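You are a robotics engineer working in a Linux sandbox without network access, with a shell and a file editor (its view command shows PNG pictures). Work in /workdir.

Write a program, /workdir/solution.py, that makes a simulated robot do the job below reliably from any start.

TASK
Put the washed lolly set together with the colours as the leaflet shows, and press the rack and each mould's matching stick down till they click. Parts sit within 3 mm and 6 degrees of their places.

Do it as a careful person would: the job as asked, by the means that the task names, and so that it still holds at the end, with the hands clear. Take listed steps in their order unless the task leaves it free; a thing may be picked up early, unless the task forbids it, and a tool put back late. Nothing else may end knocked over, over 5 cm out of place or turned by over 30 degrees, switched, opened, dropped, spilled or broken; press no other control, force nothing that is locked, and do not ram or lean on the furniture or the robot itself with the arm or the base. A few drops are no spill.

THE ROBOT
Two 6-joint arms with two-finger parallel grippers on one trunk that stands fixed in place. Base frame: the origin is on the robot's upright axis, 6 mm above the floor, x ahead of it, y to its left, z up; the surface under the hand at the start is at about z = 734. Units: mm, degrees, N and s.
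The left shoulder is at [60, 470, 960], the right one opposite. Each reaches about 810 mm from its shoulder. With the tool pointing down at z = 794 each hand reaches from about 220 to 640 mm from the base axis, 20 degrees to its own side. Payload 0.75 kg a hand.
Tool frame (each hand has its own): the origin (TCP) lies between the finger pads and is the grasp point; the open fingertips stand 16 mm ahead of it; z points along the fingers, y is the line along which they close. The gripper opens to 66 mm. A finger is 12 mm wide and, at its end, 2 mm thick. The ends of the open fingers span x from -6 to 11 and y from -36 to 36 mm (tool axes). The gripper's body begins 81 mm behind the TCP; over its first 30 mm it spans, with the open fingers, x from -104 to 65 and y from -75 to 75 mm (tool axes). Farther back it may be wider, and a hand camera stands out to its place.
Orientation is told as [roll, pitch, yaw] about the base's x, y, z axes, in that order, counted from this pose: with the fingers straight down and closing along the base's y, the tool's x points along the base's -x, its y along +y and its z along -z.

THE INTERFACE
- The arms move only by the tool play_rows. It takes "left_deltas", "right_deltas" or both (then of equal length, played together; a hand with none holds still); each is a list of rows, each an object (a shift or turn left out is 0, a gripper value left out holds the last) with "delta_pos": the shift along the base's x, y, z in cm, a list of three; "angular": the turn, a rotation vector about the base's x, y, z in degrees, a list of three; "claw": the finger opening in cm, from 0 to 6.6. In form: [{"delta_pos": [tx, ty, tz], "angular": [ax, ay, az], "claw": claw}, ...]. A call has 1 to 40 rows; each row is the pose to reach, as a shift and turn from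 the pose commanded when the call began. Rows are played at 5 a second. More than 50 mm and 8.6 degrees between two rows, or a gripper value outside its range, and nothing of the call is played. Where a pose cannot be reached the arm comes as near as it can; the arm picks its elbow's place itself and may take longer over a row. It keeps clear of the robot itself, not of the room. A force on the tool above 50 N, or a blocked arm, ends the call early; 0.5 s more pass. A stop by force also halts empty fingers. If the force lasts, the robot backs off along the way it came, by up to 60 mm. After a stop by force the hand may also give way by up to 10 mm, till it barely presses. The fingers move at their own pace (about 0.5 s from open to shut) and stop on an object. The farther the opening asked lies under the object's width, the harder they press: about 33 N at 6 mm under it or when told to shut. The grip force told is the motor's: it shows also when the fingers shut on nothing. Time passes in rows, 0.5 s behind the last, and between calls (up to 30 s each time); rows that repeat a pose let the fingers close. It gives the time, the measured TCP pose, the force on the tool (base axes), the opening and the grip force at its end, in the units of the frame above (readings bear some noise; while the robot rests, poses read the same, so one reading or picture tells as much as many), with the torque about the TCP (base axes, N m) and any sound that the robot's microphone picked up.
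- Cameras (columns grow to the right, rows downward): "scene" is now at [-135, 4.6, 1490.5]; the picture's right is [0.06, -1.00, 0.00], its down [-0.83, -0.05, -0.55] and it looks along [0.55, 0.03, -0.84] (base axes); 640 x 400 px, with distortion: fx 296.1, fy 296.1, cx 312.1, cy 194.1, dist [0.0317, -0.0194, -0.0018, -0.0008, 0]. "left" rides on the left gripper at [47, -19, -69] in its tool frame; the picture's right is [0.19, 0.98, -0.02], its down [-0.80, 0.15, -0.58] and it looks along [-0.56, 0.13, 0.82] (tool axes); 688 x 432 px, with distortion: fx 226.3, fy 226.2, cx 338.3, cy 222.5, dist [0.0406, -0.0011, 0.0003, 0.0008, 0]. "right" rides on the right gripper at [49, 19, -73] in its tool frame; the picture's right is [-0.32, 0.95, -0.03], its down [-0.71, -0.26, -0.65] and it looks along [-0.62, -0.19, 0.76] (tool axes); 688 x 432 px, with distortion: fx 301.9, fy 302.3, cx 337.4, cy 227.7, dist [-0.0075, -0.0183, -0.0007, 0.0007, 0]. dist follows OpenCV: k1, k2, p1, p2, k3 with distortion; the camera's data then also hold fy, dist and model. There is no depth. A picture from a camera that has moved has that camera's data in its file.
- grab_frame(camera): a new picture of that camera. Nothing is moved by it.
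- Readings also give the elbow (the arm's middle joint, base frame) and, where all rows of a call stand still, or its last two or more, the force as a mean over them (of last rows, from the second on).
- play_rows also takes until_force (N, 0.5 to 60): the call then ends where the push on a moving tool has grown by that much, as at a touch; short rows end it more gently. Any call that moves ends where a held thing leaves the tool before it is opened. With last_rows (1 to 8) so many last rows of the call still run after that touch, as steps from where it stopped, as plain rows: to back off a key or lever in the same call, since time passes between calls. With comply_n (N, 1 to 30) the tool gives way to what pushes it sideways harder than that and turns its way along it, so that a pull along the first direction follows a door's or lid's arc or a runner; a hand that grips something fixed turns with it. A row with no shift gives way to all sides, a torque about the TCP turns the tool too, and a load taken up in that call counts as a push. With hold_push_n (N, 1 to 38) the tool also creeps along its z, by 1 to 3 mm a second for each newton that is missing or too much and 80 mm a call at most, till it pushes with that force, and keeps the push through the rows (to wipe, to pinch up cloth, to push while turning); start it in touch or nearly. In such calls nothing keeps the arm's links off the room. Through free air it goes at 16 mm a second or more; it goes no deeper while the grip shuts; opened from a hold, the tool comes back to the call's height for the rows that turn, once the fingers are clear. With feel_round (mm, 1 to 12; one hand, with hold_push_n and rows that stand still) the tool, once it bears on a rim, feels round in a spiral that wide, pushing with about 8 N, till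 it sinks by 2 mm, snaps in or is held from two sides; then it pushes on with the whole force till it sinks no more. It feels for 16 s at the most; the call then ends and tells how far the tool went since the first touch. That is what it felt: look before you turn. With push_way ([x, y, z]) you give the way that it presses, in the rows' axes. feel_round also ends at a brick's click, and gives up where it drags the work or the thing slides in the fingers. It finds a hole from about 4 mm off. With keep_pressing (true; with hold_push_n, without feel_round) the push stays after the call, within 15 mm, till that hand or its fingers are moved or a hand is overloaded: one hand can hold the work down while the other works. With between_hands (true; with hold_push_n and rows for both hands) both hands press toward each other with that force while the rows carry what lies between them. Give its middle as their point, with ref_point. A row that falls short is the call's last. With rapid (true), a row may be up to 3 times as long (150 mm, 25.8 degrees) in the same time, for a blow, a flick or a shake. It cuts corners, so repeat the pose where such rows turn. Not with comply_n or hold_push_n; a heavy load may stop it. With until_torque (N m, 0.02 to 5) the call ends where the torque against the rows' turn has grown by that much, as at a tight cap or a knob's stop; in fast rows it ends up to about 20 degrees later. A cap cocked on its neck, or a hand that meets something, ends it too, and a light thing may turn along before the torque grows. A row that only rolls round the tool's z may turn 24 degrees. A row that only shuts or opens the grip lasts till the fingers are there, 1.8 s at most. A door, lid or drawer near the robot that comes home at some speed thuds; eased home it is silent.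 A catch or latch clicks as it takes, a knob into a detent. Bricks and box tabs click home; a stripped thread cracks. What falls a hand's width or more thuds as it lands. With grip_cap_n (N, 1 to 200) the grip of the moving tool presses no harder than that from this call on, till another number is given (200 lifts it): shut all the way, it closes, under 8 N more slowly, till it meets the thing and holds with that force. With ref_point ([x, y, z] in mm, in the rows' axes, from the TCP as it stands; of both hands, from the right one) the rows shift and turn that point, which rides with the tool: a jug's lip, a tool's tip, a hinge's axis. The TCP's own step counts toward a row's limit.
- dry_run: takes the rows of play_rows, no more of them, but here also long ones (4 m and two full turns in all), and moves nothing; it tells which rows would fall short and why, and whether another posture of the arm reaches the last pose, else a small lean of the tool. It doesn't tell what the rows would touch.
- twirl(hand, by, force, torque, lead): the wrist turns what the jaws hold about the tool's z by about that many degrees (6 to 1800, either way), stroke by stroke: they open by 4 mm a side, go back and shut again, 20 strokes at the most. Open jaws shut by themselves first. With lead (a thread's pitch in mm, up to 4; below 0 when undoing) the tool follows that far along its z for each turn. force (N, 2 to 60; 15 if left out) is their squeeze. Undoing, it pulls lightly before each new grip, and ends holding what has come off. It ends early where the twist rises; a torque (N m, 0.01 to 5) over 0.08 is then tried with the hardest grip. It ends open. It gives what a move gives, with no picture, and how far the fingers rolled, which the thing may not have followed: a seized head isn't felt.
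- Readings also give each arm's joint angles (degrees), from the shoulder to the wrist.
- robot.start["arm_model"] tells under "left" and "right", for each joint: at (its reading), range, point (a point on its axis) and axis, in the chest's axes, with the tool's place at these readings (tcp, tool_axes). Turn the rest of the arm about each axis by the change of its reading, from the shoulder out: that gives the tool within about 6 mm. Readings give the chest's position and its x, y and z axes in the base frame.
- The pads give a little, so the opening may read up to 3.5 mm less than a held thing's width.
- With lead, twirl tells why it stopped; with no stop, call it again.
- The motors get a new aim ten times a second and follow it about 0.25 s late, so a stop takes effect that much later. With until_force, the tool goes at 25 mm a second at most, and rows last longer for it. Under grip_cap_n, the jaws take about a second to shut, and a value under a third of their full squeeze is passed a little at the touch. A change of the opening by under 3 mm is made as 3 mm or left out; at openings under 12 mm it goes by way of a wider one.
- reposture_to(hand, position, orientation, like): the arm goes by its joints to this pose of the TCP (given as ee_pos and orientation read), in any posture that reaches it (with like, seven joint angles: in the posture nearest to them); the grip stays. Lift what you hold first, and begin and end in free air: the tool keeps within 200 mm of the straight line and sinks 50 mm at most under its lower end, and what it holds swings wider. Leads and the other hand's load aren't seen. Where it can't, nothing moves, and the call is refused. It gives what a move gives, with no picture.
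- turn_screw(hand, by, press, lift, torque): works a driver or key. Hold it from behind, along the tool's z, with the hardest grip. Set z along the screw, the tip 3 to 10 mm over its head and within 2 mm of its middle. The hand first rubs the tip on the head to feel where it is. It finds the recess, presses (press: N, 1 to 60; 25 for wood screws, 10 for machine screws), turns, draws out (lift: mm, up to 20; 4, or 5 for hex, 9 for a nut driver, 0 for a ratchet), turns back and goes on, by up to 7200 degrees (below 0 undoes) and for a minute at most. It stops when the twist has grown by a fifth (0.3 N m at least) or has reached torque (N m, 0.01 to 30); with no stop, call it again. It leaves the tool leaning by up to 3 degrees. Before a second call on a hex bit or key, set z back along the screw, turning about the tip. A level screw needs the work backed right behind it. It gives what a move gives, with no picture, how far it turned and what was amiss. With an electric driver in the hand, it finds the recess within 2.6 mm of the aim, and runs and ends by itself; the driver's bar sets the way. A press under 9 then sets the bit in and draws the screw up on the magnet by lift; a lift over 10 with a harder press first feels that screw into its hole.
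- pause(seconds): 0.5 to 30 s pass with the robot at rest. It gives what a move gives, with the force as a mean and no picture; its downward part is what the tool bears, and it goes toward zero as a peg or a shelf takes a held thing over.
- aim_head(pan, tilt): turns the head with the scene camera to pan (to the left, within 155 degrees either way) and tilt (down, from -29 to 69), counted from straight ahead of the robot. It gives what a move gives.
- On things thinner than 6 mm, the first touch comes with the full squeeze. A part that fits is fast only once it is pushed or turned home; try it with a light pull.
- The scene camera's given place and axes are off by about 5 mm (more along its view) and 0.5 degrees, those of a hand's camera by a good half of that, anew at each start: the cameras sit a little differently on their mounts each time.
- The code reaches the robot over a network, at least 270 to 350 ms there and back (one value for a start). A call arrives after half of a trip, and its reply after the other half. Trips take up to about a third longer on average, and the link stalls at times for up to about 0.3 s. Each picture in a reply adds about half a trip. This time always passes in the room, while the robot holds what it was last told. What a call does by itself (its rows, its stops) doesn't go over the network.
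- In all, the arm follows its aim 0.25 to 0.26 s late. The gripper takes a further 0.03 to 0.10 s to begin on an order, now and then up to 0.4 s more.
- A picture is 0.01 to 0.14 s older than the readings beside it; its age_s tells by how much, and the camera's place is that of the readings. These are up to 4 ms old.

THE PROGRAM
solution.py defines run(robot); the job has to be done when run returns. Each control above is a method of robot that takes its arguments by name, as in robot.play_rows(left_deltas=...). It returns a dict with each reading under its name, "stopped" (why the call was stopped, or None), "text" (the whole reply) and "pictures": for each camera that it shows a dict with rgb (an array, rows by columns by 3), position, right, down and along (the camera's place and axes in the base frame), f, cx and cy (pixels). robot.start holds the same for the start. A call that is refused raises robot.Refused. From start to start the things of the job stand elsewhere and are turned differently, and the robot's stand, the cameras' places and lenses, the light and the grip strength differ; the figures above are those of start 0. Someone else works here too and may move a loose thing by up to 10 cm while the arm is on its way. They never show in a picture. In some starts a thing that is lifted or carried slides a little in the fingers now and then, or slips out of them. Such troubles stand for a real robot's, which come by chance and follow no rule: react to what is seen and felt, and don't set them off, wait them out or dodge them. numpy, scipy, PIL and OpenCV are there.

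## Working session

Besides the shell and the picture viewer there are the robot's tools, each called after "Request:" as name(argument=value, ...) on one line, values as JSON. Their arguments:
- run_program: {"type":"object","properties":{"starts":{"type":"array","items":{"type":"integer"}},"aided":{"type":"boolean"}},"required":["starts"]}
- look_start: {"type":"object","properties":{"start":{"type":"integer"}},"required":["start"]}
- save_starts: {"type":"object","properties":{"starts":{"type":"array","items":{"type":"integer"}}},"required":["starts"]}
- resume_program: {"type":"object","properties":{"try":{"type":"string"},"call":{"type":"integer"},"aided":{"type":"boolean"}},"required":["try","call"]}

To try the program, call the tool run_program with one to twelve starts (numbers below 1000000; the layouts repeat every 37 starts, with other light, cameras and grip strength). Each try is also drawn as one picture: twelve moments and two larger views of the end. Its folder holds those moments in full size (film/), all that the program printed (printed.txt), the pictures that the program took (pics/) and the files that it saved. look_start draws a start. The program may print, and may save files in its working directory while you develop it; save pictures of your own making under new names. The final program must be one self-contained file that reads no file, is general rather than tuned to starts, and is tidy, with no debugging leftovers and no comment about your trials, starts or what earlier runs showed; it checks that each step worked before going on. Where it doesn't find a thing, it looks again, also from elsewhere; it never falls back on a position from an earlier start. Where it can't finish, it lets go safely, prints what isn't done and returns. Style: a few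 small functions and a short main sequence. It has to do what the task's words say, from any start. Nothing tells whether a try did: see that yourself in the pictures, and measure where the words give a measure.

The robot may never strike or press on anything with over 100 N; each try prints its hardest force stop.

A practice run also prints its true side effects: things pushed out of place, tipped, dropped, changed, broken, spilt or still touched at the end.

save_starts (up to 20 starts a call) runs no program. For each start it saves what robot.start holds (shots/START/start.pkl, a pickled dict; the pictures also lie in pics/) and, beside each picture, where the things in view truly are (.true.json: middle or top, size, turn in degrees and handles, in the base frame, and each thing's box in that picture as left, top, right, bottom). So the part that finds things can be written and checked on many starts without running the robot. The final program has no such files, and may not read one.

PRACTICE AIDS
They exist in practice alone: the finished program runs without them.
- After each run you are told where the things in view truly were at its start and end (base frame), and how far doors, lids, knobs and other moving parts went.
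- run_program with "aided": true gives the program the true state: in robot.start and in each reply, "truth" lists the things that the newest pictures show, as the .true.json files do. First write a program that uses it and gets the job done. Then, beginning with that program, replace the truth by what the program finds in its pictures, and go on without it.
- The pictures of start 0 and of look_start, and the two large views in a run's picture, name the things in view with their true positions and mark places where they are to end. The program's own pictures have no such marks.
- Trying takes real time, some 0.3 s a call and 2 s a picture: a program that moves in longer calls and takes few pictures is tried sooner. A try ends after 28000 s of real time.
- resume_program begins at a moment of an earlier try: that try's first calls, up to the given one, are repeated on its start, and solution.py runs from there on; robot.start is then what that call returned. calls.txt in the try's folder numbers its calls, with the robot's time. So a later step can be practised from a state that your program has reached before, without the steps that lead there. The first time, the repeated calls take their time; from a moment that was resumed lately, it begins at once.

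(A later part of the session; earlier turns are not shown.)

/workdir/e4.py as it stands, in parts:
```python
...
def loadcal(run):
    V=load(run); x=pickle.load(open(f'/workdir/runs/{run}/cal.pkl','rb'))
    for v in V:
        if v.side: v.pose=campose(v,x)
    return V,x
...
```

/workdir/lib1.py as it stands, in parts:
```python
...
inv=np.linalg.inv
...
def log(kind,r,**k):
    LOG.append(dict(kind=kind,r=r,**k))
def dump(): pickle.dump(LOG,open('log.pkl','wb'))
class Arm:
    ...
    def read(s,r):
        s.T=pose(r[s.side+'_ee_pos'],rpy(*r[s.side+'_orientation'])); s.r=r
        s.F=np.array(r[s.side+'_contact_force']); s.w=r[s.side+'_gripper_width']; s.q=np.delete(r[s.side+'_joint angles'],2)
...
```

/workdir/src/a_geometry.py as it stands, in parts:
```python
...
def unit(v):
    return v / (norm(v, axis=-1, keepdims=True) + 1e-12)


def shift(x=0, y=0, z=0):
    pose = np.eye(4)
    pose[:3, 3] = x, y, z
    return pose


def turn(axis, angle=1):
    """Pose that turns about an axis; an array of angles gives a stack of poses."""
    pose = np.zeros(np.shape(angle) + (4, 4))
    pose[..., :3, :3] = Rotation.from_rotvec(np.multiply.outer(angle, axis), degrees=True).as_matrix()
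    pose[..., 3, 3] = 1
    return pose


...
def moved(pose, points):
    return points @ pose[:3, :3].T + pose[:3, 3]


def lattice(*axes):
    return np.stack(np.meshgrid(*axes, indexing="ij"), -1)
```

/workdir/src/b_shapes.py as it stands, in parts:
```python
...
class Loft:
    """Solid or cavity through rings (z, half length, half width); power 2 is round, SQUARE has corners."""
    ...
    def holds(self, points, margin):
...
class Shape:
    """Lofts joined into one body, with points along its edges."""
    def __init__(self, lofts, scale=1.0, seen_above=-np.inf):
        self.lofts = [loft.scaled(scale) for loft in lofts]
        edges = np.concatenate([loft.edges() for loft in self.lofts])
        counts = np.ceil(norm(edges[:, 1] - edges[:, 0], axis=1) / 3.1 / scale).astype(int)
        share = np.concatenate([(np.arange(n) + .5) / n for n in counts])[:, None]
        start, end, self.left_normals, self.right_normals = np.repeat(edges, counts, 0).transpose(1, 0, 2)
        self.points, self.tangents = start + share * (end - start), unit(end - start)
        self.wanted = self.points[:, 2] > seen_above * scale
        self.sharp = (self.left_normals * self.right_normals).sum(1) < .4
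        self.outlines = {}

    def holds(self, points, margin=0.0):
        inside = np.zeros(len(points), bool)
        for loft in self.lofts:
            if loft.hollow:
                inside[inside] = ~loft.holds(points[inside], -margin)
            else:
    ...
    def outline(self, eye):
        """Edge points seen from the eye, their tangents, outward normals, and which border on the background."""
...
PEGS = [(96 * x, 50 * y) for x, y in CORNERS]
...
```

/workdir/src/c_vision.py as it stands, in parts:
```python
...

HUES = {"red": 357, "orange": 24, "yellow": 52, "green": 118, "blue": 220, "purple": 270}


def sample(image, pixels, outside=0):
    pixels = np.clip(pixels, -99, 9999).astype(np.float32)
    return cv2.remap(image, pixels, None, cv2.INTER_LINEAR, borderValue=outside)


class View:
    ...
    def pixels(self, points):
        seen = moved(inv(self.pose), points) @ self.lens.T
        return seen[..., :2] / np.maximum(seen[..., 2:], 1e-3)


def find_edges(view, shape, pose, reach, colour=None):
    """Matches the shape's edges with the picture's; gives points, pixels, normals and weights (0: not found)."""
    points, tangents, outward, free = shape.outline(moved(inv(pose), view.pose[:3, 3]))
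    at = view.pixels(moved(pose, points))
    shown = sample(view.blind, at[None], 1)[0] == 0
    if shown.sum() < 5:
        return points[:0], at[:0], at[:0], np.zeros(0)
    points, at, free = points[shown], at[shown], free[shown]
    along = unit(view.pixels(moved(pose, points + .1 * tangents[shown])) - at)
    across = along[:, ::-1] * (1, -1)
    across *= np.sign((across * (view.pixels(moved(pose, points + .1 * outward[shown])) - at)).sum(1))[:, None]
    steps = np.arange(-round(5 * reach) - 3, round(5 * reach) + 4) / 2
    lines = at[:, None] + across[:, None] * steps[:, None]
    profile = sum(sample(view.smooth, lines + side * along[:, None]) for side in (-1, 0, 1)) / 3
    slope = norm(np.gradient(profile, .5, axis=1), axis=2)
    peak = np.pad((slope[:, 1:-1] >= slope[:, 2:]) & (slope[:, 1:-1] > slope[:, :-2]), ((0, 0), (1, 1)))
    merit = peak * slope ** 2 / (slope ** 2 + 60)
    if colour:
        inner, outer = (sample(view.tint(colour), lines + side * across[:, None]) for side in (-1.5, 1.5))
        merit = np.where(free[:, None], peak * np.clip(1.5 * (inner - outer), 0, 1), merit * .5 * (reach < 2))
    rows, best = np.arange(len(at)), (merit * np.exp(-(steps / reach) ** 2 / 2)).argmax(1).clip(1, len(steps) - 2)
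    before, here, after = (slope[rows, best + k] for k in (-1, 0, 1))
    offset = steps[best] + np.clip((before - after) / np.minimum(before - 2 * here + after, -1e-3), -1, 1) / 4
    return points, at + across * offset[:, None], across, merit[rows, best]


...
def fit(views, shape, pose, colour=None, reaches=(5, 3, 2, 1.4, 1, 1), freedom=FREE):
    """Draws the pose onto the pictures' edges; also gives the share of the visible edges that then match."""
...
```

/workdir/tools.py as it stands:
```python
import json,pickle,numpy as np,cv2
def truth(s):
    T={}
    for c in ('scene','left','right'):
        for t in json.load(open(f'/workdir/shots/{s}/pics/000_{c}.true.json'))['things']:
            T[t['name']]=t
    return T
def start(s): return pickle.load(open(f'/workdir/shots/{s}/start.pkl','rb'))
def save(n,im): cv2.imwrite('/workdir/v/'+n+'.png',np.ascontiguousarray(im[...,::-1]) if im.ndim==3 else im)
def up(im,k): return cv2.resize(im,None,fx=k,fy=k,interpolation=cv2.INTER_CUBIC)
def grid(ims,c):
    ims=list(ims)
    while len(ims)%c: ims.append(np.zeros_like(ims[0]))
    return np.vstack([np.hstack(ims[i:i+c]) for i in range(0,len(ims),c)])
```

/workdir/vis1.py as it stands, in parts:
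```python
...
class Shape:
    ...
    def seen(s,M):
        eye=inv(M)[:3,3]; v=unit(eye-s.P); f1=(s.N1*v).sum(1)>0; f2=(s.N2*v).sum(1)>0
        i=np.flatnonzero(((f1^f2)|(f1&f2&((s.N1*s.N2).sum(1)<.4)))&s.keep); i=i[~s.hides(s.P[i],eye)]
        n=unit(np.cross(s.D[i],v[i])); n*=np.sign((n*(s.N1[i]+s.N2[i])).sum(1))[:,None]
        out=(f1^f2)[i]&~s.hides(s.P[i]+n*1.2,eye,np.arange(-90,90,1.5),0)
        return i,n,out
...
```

View /workdir/v/a.png

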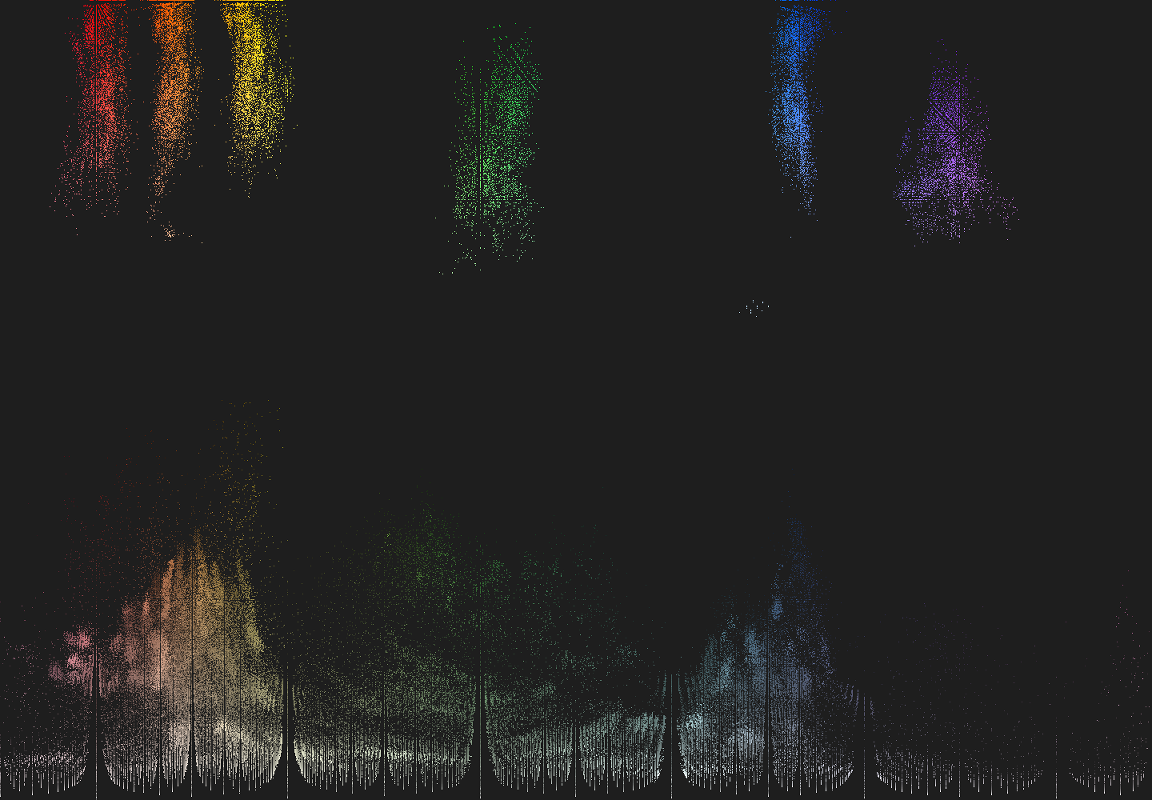

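```bash
cd /workdir && python3 - <<'E'
s=open('src/c_vision.py').read()
s=s.replace('''HUES = {"red": 357, "orange": 24, "yellow": 52, "green": 118, "blue": 220, "purple": 270}
''','''# hue, its spread, and the saturations at which a pixel begins to count and counts fully
COLOURS = {"red": (-2, 14, .3, .8), "orange": (24, 10, .4, .9), "yellow": (51, 14, .35, .85),
           "green": (127, 22, .25, .65), "blue": (220, 15, .3, .8), "purple": (269, 24, .2, .6)}
''')
s=s.replace('''    pixels = np.clip(pixels, -99, 9999).astype(np.float32)
    return cv2.remap(image, pixels, None, cv2.INTER_LINEAR, borderValue=outside)
''','''    rows = np.clip(pixels, -99, 9999).astype(np.float32).reshape(len(pixels), -1, 2)
    values = cv2.remap(image, rows, None, cv2.INTER_LINEAR, borderValue=outside)
    return values.reshape(pixels.shape[:-1] + image.shape[2:])
''')
s=s.replace("sample(view.blind, at[None], 1)[0] == 0","sample(view.blind, at, 1) == 0")
s=s.replace('''        return seen[..., :2] / np.maximum(seen[..., 2:], 1e-3)
''','''        return np.where(seen[..., 2:] > 1, seen[..., :2] / np.maximum(seen[..., 2:], 1), -99)

    def shows(self, points):
        return sample(self.blind, self.pixels(points), 1) == 0

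    def tint(self, colour):
        """How much each pixel looks like a part of this colour, from 0 to 1."""
        if colour not in self.tints:
            hue, spread, pale, vivid = COLOURS[colour]
            h, s, v = cv2.split(cv2.cvtColor(self.smooth, cv2.COLOR_RGB2HSV))
            off = np.square(((h - hue + 180) % 360 - 180) / spread)
            tint = np.exp(-off * off) * np.clip((s - pale) / (vivid - pale), 0, 1) * np.clip((s * v - 5) / 10, 0, 1)
            self.tints[colour] = np.uint8(tint * 255)
        return self.tints[colour]
''')
s=s.replace("(sample(view.tint(colour), lines + side * across[:, None]) for","(sample(view.tint(colour), lines + side * across[:, None]) / 255 for").replace("np.clip(1.5 * (inner","np.clip(2.5 * (inner").replace("from 0 to 1.","from 0 to 255.")
s+='''def best_views(views, points, count):
    """The views that show most of these points, and from nearest."""
    worth = [view.shows(points).mean() ** 2 / norm(view.pose[:3, 3] - points.mean(0)) for view in views]
    return [views[i] for i in np.argsort(worth)[::-1][:count] if worth[i] > 0]


def colour_volume(views, colour, cells):
    """For each cell of space: how well all the views that show it agree on this colour."""
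    total, count = np.zeros((2,) + cells.shape[:-1], np.float32)
    for view in views:
        pixels = view.pixels(cells)
        shown = sample(view.blind, pixels, 1) == 0
        total += shown * np.log(sample(view.tint(colour), pixels) / np.float32(255) + .08)
        count += shown
    return np.exp(total / np.maximum(count, 1)) * (count >= min(2, len(views)))


def peaks(values, spacing, count):
    """Indexes of the highest local maxima."""
    where = np.argwhere((values == ndimage.maximum_filter(values, spacing)) & (values > 0))
    return [tuple(index) for index in where[np.argsort(-values[tuple(where.T)])[:count]]]


def attitudes():
    """Turns spread over all the ways that a part with a half-turn symmetry can lie."""
    return np.array([turn(Z, heading) @ turn(X, tilt) @ turn(Z, roll)
                     for tilt in np.linspace(0, 180, 14)
                     for heading in np.linspace(0, 360, max(1, round(26 * np.sin(np.radians(tilt)))), endpoint=False)
                     for roll in np.arange(0, 180, 30)])


ATTITUDES = attitudes()


def pose_guesses(views, shape, colour, centre, count, cell=3.0, half=30):
    """Poses near the centre that fill the shape with its colour and leave the space around it free."""
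    axis = np.arange(-half, half + 1)
    volume = colour_volume(views, colour, centre + cell * lattice(axis, axis, axis))
    volume = np.uint8(200 * ndimage.gaussian_filter(volume, .7)).ravel()
    strides = len(axis) ** np.array([2, 1, 0])
    shifts = lattice(*[np.arange(-6, 7, 2)] * 3).reshape(-1, 3)
    shifts = shifts[norm(shifts, axis=1) < 6.5]

    def filling(points):
        cells = np.rint((points - shape.middle) @ ATTITUDES[:, :3, :3].transpose(0, 2, 1) / cell).astype(int) @ strides
        return np.array([volume[cells + start].mean(1) for start in (shifts + half) @ strides])

    score = filling(shape.core) - .7 * filling(shape.halo)
    guesses = []
    for i in np.argsort(-score.max(0)):
        pose = shift(*centre + cell * shifts[score[:, i].argmax()]) @ ATTITUDES[i] @ shift(*-shape.middle)
        if all(pose[:3, 2] @ other[:3, 2] < .9 or abs(pose[:3, 0] @ other[:3, 0]) < .7 for other in guesses):
            guesses.append(pose)
        if len(guesses) == count:
            return guesses


def find_near(views, shape, colour, centre):
    """Pose and match of a coloured part that lies in any way about this place."""
    views = best_views(views, centre + 30 * np.vstack([np.eye(3), -np.eye(3)]), 6)
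    if not views:
        return shift(*centre), 0.0
    fits = []
    for guess in pose_guesses(views, shape, colour, centre, 4):
        fits.append(fit(views, shape, guess, colour, (5, 4, 3, 2, 1.4, 1)))
        if fits[-1][1] > .8:
            break
    return max(fits, key=lambda found: found[1])


def colour_spots(views, colour, low, high, count, cell=6.0):
    """Places in a box where something of this colour and of about a part's size lies."""
    cells = lattice(*[np.arange(a, b, cell) for a, b in zip(low, high)])
    volume = colour_volume(views, colour, cells)
    blobs = ndimage.gaussian_filter(volume, 11 / cell) - ndimage.gaussian_filter(volume, 28 / cell)
    return [cells[index] for index in peaks(blobs - .02, 7, count)]


'''
open('src/c_vision.py','w').write(s)
s=open('src/b_shapes.py').read()
s=s.replace('''        self.outlines = {}
''','''        self.outlines = {}
        outward = unit(self.left_normals + self.right_normals)
        spread = np.unique(np.round(self.points / 8), axis=0, return_index=True)[1]
        self.core, halo = (self.points - 1.5 * outward)[spread], (self.points + 6 * outward)[spread]
        self.halo = halo[~np.any([loft.holds(halo, 3) for loft in self.lofts], 0)]
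        self.middle = self.points.mean(0)
''')
s=s.rstrip()+'''
STAND = ([Loft([(0, 111, 67.5), (10, 111, 67.5)], 14), Loft([(3, 108, 64.5), (10, 108, 64.5)], 14, hollow=True)]
         + [Loft([(3, 7, 7), (62, 7, 7)], 2, at) for at in PEGS]
         + [Loft([(62, 4, 4), (69, 4, 4), (71, 2.5, 2.5)], 2, at) for at in PEGS])
MOULD = [Loft([(0, 17, 11), (56, 21, 14.6)], 3.5), Loft([(56, 22.8, 16.3), (70, 22.8, 16.3)], 3.5),
         Loft([(3, 14, 8), (70, 18.5, 12.3)], 3.5, hollow=True)]
STICK = [Loft([(-54, 2.5, 2.5), (-52.5, 3.5, 3.5), (-7, 3.5, 3.5)]),
         Loft([(-7, 16.5, 10.5), (-5.5, 18, 12), (0, 18, 12)], 3.5), Loft([(0, 23.7, 17.3), (4, 23.7, 17.3)], 3.5),
         Loft([(4, 10, 6), (22, 12, 6), (31, 12, 6), (34, 10, 4.5)], 3)]


'''
open('src/b_shapes.py','w').write(s)
E
cat > dbg.py <<'E'
from e4 import *
def darkblind(v):
    mx=cv2.GaussianBlur(v.rgb,(0,0),1.2).astype(int); d=((mx.max(2)<62)&(mx.max(2)-mx.min(2)<10)).astype('u1')
    v.blind|=cv2.dilate(cv2.morphologyEx(d,cv2.MORPH_OPEN,np.ones((15,15))),np.ones((9,9)))
def draw(v,sh,P,size=300):
    pts,_,_,out=sh.outline(moved(inv(P),v.pose[:3,3])); u=v.pixels(moved(P,pts)); ok=(u>0).all(1)&(u<v.size).all(1)
    if ok.sum()<2: return np.zeros((size,size,3),'u1')
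    c=(u[ok].max(0)+u[ok].min(0))/2; k=size/(np.ptp(u[ok],axis=0).max()+16)
    A=np.array([[k,0,size/2-k*c[0]],[0,k,size/2-k*c[1]]]); im=cv2.warpAffine(v.rgb,A,(size,size),flags=cv2.INTER_CUBIC)
    for p,o,b in zip(u*k+A[:,2],out,v.shows(moved(P,pts))): cv2.circle(im,tuple(np.round(p*8).clip(-1e5,1e5).astype(int)),6,(128,128,128) if not b else (0,255,255) if o else (255,0,255),-1,cv2.LINE_AA,3)
    return im
def label(im,t): cv2.putText(im,t,(2,14),0,.45,(255,255,255),1,cv2.LINE_AA); return im
E
cat > e7.py <<'E'
from dbg import *
import time
out=[];ims=[]
for s in (0,13,35,10):
    V,x=loadcal(f'006_start{s}'); V=[v for v in V if v.tag in('rack','survey')]; k=1+x[4]/100; z=740+x[2]; T=truth(s)
    off=moved(turn(Z,T['lolly rack']['yaw']),x[:3]*[1,1,0])
    for v in V: darkblind(v)
    SH=dict(mould=Shape(MOULD,k),stick=Shape(STICK,k))
    for c in COLOURS:
        t=time.time(); sp=colour_spots(V,c,(180,-560,z-15),(800,600,z+100),4); t1=time.time()-t
        print(s,c,len(sp),end=' ')
        for kind,sh in SH.items():
            tr=T[f'{c} lolly {kind}']; R=[find_near(V,sh,c,p) for p in sp]; i=np.argmax([r[1] for r in R]); P=R[i][0]
            mid=moved(P,(sh.points.max(0)+sh.points.min(0))/2)
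            print(kind,np.array([r[1] for r in R]),(mid-off-tr['centre']).round(0),round(np.degrees(np.arccos(P[2,2])))-tr['tilt'],end=' ')
            if norm(mid-off-tr['centre'])<8: out.append((s,c,kind,P))
        print('t %.1f %.1f'%(t1,time.time()-t))
pickle.dump(out,open('parts.pkl','wb'))
E
python3 e7.py
```

```text
0 red 4 mould [0.46 0.38 0.25 0.29] [ -5. -20.  44.] 131 stick [0.39 0.76 0.19 0.32] [ 1.  1. -0.] 0 t 0.7 4.8
0 orange 4 mould [0.75 0.4  0.4  0.36] [-1.  1.  2.] 1 stick [0.46 0.84 0.31 0.35] [ 3. -0. -0.] 0 t 0.7 4.4
0 yellow 4 mould [0.82 0.49 0.33 0.36] [-1. -0.  1.] 1 stick [0.46 0.86 0.37 0.38] [1. 1. 1.] 0 t 0.7 4.1
0 green 4 mould [0.66 0.32 0.31 0.28] [7. 3. 0.] 19 stick [0.55 0.37 0.27 0.27] [ 57. 561.  53.] 59 t 0.7 5.0
0 blue 4 mould [0.83 0.37 0.2  0.23] [-1.  2.  0.] 1 stick [0.42 0.72 0.23 0.13] [ 3. -1.  1.] -1 t 0.7 4.9
0 purple 4 mould [0.69 0.44 0.34 0.49] [0. 5. 2.] 8 stick [0.44 0.72 0.35 0.4 ] [4. 0. 1.] -3 t 0.7 4.8
13 red 4 mould [0.78 0.44 0.34 0.37] [ 1. -0.  2.] 1 stick [0.43 0.8  0.28 0.36] [-0.  1.  2.] -1 t 0.7 4.9
13 orange 4 mould [0.77 0.31 0.3  0.34] [ 1. -0.  2.] 1 stick [0.41 0.64 0.2  0.4 ] [1. 2. 2.] -2 t 0.7 5.3
13 yellow 4 mould [0.65 0.32 0.32 0.16] [-0. -1.  2.] 0 stick [0.35 0.8  0.29 0.24] [1. 0. 2.] 0 t 0.8 4.9
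13 green 4 mould [0.4  0.27 0.33 0.35] [13.  7. 12.] 148 stick [0.35 0.22 0.76 0.42] [-0. -1.  1.] -2 t 0.7 4.9
13 blue 4 mould [0.38 0.32 0.2  0.29] [-3. -5. 25.] 117 stick [0.44 0.7  0.13 0.17] [ 0. -1.  1.] -2 t 0.8 5.0
13 purple 4 mould [0.3  0.4  0.08 0.29] [ 157. -585.  -17.] 150 stick [0.38 0.59 0.04 0.34] [ 1. -0.  2.] -4 t 0.7 4.5
35 red 4 mould [0.72 0.42 0.37 0.13] [ 1. -1.  1.] 1 stick [0.41 0.84 0.25 0.12] [-2.  0.  1.] 1 t 0.7 4.2
35 orange 4 mould [0.49 0.36 0.32 0.27] [14.  1.  7.] 155 stick [0.38 0.62 0.3  0.16] [ 2. -1.  2.] -4 t 0.7 5.2
35 yellow 4 mould [0.48 0.37 0.36 0.29] [14. 13. 13.] 53 stick [0.46 0.83 0.37 0.3 ] [-2. -1.  1.] 0 t 0.7 4.5
35 green 4 mould [0.42 0.33 0.36 0.21] [ 9.  6. 17.] 152 stick [0.46 0.18 0.43 0.25] [ 25. 433.  36.] -48 t 0.7 5.3
35 blue 4 mould [0.41 0.46 0.32 0.14] [-126. -352.  -25.] 128 stick [0.55 0.86 0.31 0.12] [-1. -1.  1.] 0 t 0.7 4.5
35 purple 4 mould [0.77 0.6  0.27 0.37] [ 0. -0.  1.] 1 stick [0.39 0.87 0.24 0.39] [-1.  1. -1.] 0 t 0.7 4.4
10 red 4 mould [0.74 0.62 0.35 0.41] [3. 0. 2.] 0 stick [0.4  0.91 0.32 0.46] [-4. -3.  3.] -1 t 0.7 4.9
10 orange 4 mould [0.58 0.69 0.31 0.39] [2. 1. 1.] 1 stick [0.92 0.49 0.31 0.4 ] [-3. -5.  2.] 1 t 0.7 4.8
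10 yellow 4 mould [0.75 0.4  0.32 0.41] [ 2. -1.  1.] 2 stick [0.42 0.75 0.33 0.33] [-2. -1.  3.] -1 t 0.7 5.0
10 green 4 mould [0.62 0.42 0.33 0.63] [ 284. -732.   29.] 122 stick [0.38 0.87 0.23 0.59] [-0. -2.  1.] -2 t 0.7 4.7
10 blue 4 mould [0.73 0.38 0.33 0.4 ] [ 3. -2.  1.] 1 stick [0.48 0.82 0.4  0.37] [-3. -0.  3.] -2 t 0.7 4.7
10 purple 4 mould [0.7  0.39 0.37 0.36] [2. 2. 2.] 2 stick [0.48 0.85 0.36 0.35] [-3. -2.  2.] 0 t 0.7 4.3
```

```bash
cd /workdir && ls && wc -l src/* && cat src/a_geometry.py src/b_shapes.py
```

```text
dbg.py
dev.py
e1.py
e2.py
e3.py
e4.py
e5.py
e6.py
e7.py
kin.py
lib0.py
lib1.py
obs.pkl
parts.pkl
pics
rackfits.pkl
runs
shots
solution.py
src
start0
tools.py
v
vis0.py
vis1.py
   64 src/a_geometry.py
  109 src/b_shapes.py
  179 src/c_vision.py
   40 src/d_kin.py
  392 total
"""Puts the lolly set together: rack onto the stand, moulds into the rack, sticks into the moulds."""
import itertools

import cv2
import numpy as np
from numpy.linalg import inv, norm
from scipy import ndimage
from scipy.optimize import least_squares, linear_sum_assignment
from scipy.spatial import cKDTree
from scipy.spatial.transform import Rotation

# ---------------------------------------------------------------- geometry (mm and degrees)

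X, Y, Z = np.eye(3)


def unit(v):
    return v / (norm(v, axis=-1, keepdims=True) + 1e-12)


def shift(x=0, y=0, z=0):
    pose = np.eye(4)
    pose[:3, 3] = x, y, z
    return pose


def turn(axis, angle=1):
    """Pose that turns about an axis; an array of angles gives a stack of poses."""
    pose = np.zeros(np.shape(angle) + (4, 4))
    pose[..., :3, :3] = Rotation.from_rotvec(np.multiply.outer(angle, axis), degrees=True).as_matrix()
    pose[..., 3, 3] = 1
    return pose


def twist(step):
    return shift(*step[:3]) @ turn(step[3:6])


def untwist(pose):
    return np.r_[pose[:3, 3], Rotation.from_matrix(pose[:3, :3]).as_rotvec(degrees=True)]


def apart(a, b):
    """Distance and angle between two poses."""
    step = untwist(inv(a) @ b)
    return norm(step[:3]), norm(step[3:])


def frame(origin, z_axis, x_hint):
    z_axis = unit(np.asarray(z_axis, float))
    y_axis = unit(np.cross(z_axis, x_hint))
    pose = shift(*origin)
    pose[:3, :3] = np.c_[np.cross(y_axis, z_axis), y_axis, z_axis]
    return pose


def moved(pose, points):
    return points @ pose[:3, :3].T + pose[:3, 3]


def lattice(*axes):
    return np.stack(np.meshgrid(*axes, indexing="ij"), -1)


# ---------------------------------------------------------------- shapes of the parts


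class Loft:
    """Solid or cavity through rings (z, half length, half width); power 2 is round, SQUARE has corners."""

    SQUARE = 60

    def __init__(self, rings, power=2, at=(0, 0), hollow=False):
        self.rings, self.power, self.at, self.hollow = np.array(rings, float), power, np.array(at, float), hollow

    def scaled(self, scale):
        return Loft(self.rings * scale, self.power, self.at * scale, self.hollow)

    def edges(self):
        """For each edge: its two ends and the normals of the two faces that meet there."""
        if self.power == self.SQUARE:
            outline = np.array([[1., 1], [-1, 1], [-1, -1], [1, -1]])
        else:
            angles = np.linspace(0, 2 * np.pi, 32 if self.rings[:, 1].max() > 8 else 16, endpoint=False)
            outline = np.c_[np.cos(angles), np.sin(angles)]
            outline /= norm(outline, self.power, axis=1, keepdims=True)
        start = np.array([np.c_[outline * (a, b) + self.at, np.full(len(outline), z)] for z, a, b in self.rings])
        end = np.roll(start, -1, 1)
        sides = unit(np.cross(end[1:] - start[:-1], start[1:] - end[:-1])) * (-1 if self.hollow else 1)
        top = np.zeros_like(start[:1]) + Z
        faces = np.concatenate([-top, sides, top])
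        around = np.stack([start, end, faces[:-1], faces[1:]], 2)
        along = np.stack([start[:-1], start[1:], sides, np.roll(sides, 1, 1)], 2)
        return np.concatenate([around, along]).reshape(-1, 4, 3)

    def holds(self, points, margin):
        z, a, b = self.rings.T
        x, y = np.abs(points[:, :2] - self.at).T
        inside = (points[:, 2] > z[0] - margin) & (points[:, 2] < z[-1] + margin)
        inside &= (x < a.max() + margin) & (y < b.max() + margin)
        height = points[inside, 2]
        x, y = x[inside] / (np.interp(height, z, a) + margin), y[inside] / (np.interp(height, z, b) + margin)
        inside[inside] = x ** self.power + y ** self.power < 1
        return inside


class Shape:
    """Lofts joined into one body, with points along its edges."""

    def __init__(self, lofts, scale=1.0, seen_above=-np.inf):
        self.lofts = [loft.scaled(scale) for loft in lofts]
        edges = np.concatenate([loft.edges() for loft in self.lofts])
        counts = np.ceil(norm(edges[:, 1] - edges[:, 0], axis=1) / 3.1 / scale).astype(int)
        share = np.concatenate([(np.arange(n) + .5) / n for n in counts])[:, None]
        start, end, self.left_normals, self.right_normals = np.repeat(edges, counts, 0).transpose(1, 0, 2)
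        self.points, self.tangents = start + share * (end - start), unit(end - start)
        self.wanted = self.points[:, 2] > seen_above * scale
        self.sharp = (self.left_normals * self.right_normals).sum(1) < .4
        self.outlines = {}
        outward = unit(self.left_normals + self.right_normals)
        spread = np.unique(np.round(self.points / 8), axis=0, return_index=True)[1]
        self.core, halo = (self.points - 1.5 * outward)[spread], (self.points + 6 * outward)[spread]
        self.halo = halo[~np.any([loft.holds(halo, 3) for loft in self.lofts], 0)]
        self.middle = self.points.mean(0)

    def holds(self, points, margin=0.0):
        inside = np.zeros(len(points), bool)
        for loft in self.lofts:
            if loft.hollow:
                inside[inside] = ~loft.holds(points[inside], -margin)
            else:
                inside |= loft.holds(points, margin)
        return inside

    def hides(self, points, eye, margin=-.3, steps=np.arange(2, 140, 2)):
        """Which of the points have the body between them and the eye."""
        probes = (points[:, None] + unit(eye - points)[:, None] * steps[:, None]).reshape(-1, 3)
        hit = ((probes > self.points.min(0) - margin) & (probes < self.points.max(0) + margin)).all(1)
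        hit[hit] = self.holds(probes[hit], margin)
        return hit.reshape(len(points), len(steps)).any(1)

    def outline(self, eye):
        """Edge points seen from the eye, their tangents, outward normals, and which border on the background."""
        key = tuple(np.round(unit(eye) * 40)) + (round(np.log(norm(eye)) * 10),)
        if key not in self.outlines:
            sight = unit(eye - self.points)
            left, right = (self.left_normals * sight).sum(1) > 0, (self.right_normals * sight).sum(1) > 0
            seen = np.flatnonzero(self.wanted & ((left ^ right) | (left & right & self.sharp)))
            seen = seen[~self.hides(self.points[seen], eye)]
            outward = unit(np.cross(self.tangents[seen], sight[seen]))
            outward *= np.sign((outward * (self.left_normals + self.right_normals)[seen]).sum(1))[:, None]
            backed = self.hides(self.points[seen] + 1.2 * outward, eye, 0, np.arange(-80, 80, 2))
            self.outlines[key] = self.points[seen], self.tangents[seen], outward, (left ^ right)[seen] & ~backed
        return self.outlines[key]


CORNERS = list(itertools.product((-1, 1), (-1, 1)))
PEGS = [(96 * x, 50 * y) for x, y in CORNERS]
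HOLES = [(x, y) for y in (30, -30) for x in (-60, 0, 60)]
RACK = ([Loft([(0, 108, 62), (5, 108, 62)], Loft.SQUARE)]
        + [Loft([(0, 21.7, 15.3), (5, 21.7, 15.3)], 3.66, at, hollow=True) for at in HOLES]
        + [Loft([(0, 4.4, 4.4), (5, 4.4, 4.4)], 2, at, hollow=True) for at in PEGS]
        + [Loft([(5, 3.5, 19.5), (26, 3.5, 19.5)], Loft.SQUARE, (x, 0)) for x in (-103, 103)])
STAND = ([Loft([(0, 111, 67.5), (10, 111, 67.5)], 14), Loft([(3, 108, 64.5), (10, 108, 64.5)], 14, hollow=True)]
         + [Loft([(3, 7, 7), (62, 7, 7)], 2, at) for at in PEGS]
         + [Loft([(62, 4, 4), (69, 4, 4), (71, 2.5, 2.5)], 2, at) for at in PEGS])
MOULD = [Loft([(0, 17, 11), (56, 21, 14.6)], 3.5), Loft([(56, 22.8, 16.3), (70, 22.8, 16.3)], 3.5),
         Loft([(3, 14, 8), (70, 18.5, 12.3)], 3.5, hollow=True)]
STICK = [Loft([(-54, 2.5, 2.5), (-52.5, 3.5, 3.5), (-7, 3.5, 3.5)]),
         Loft([(-7, 16.5, 10.5), (-5.5, 18, 12), (0, 18, 12)], 3.5), Loft([(0, 23.7, 17.3), (4, 23.7, 17.3)], 3.5),
         Loft([(4, 10, 6), (22, 12, 6), (31, 12, 6), (34, 10, 4.5)], 3)]
```

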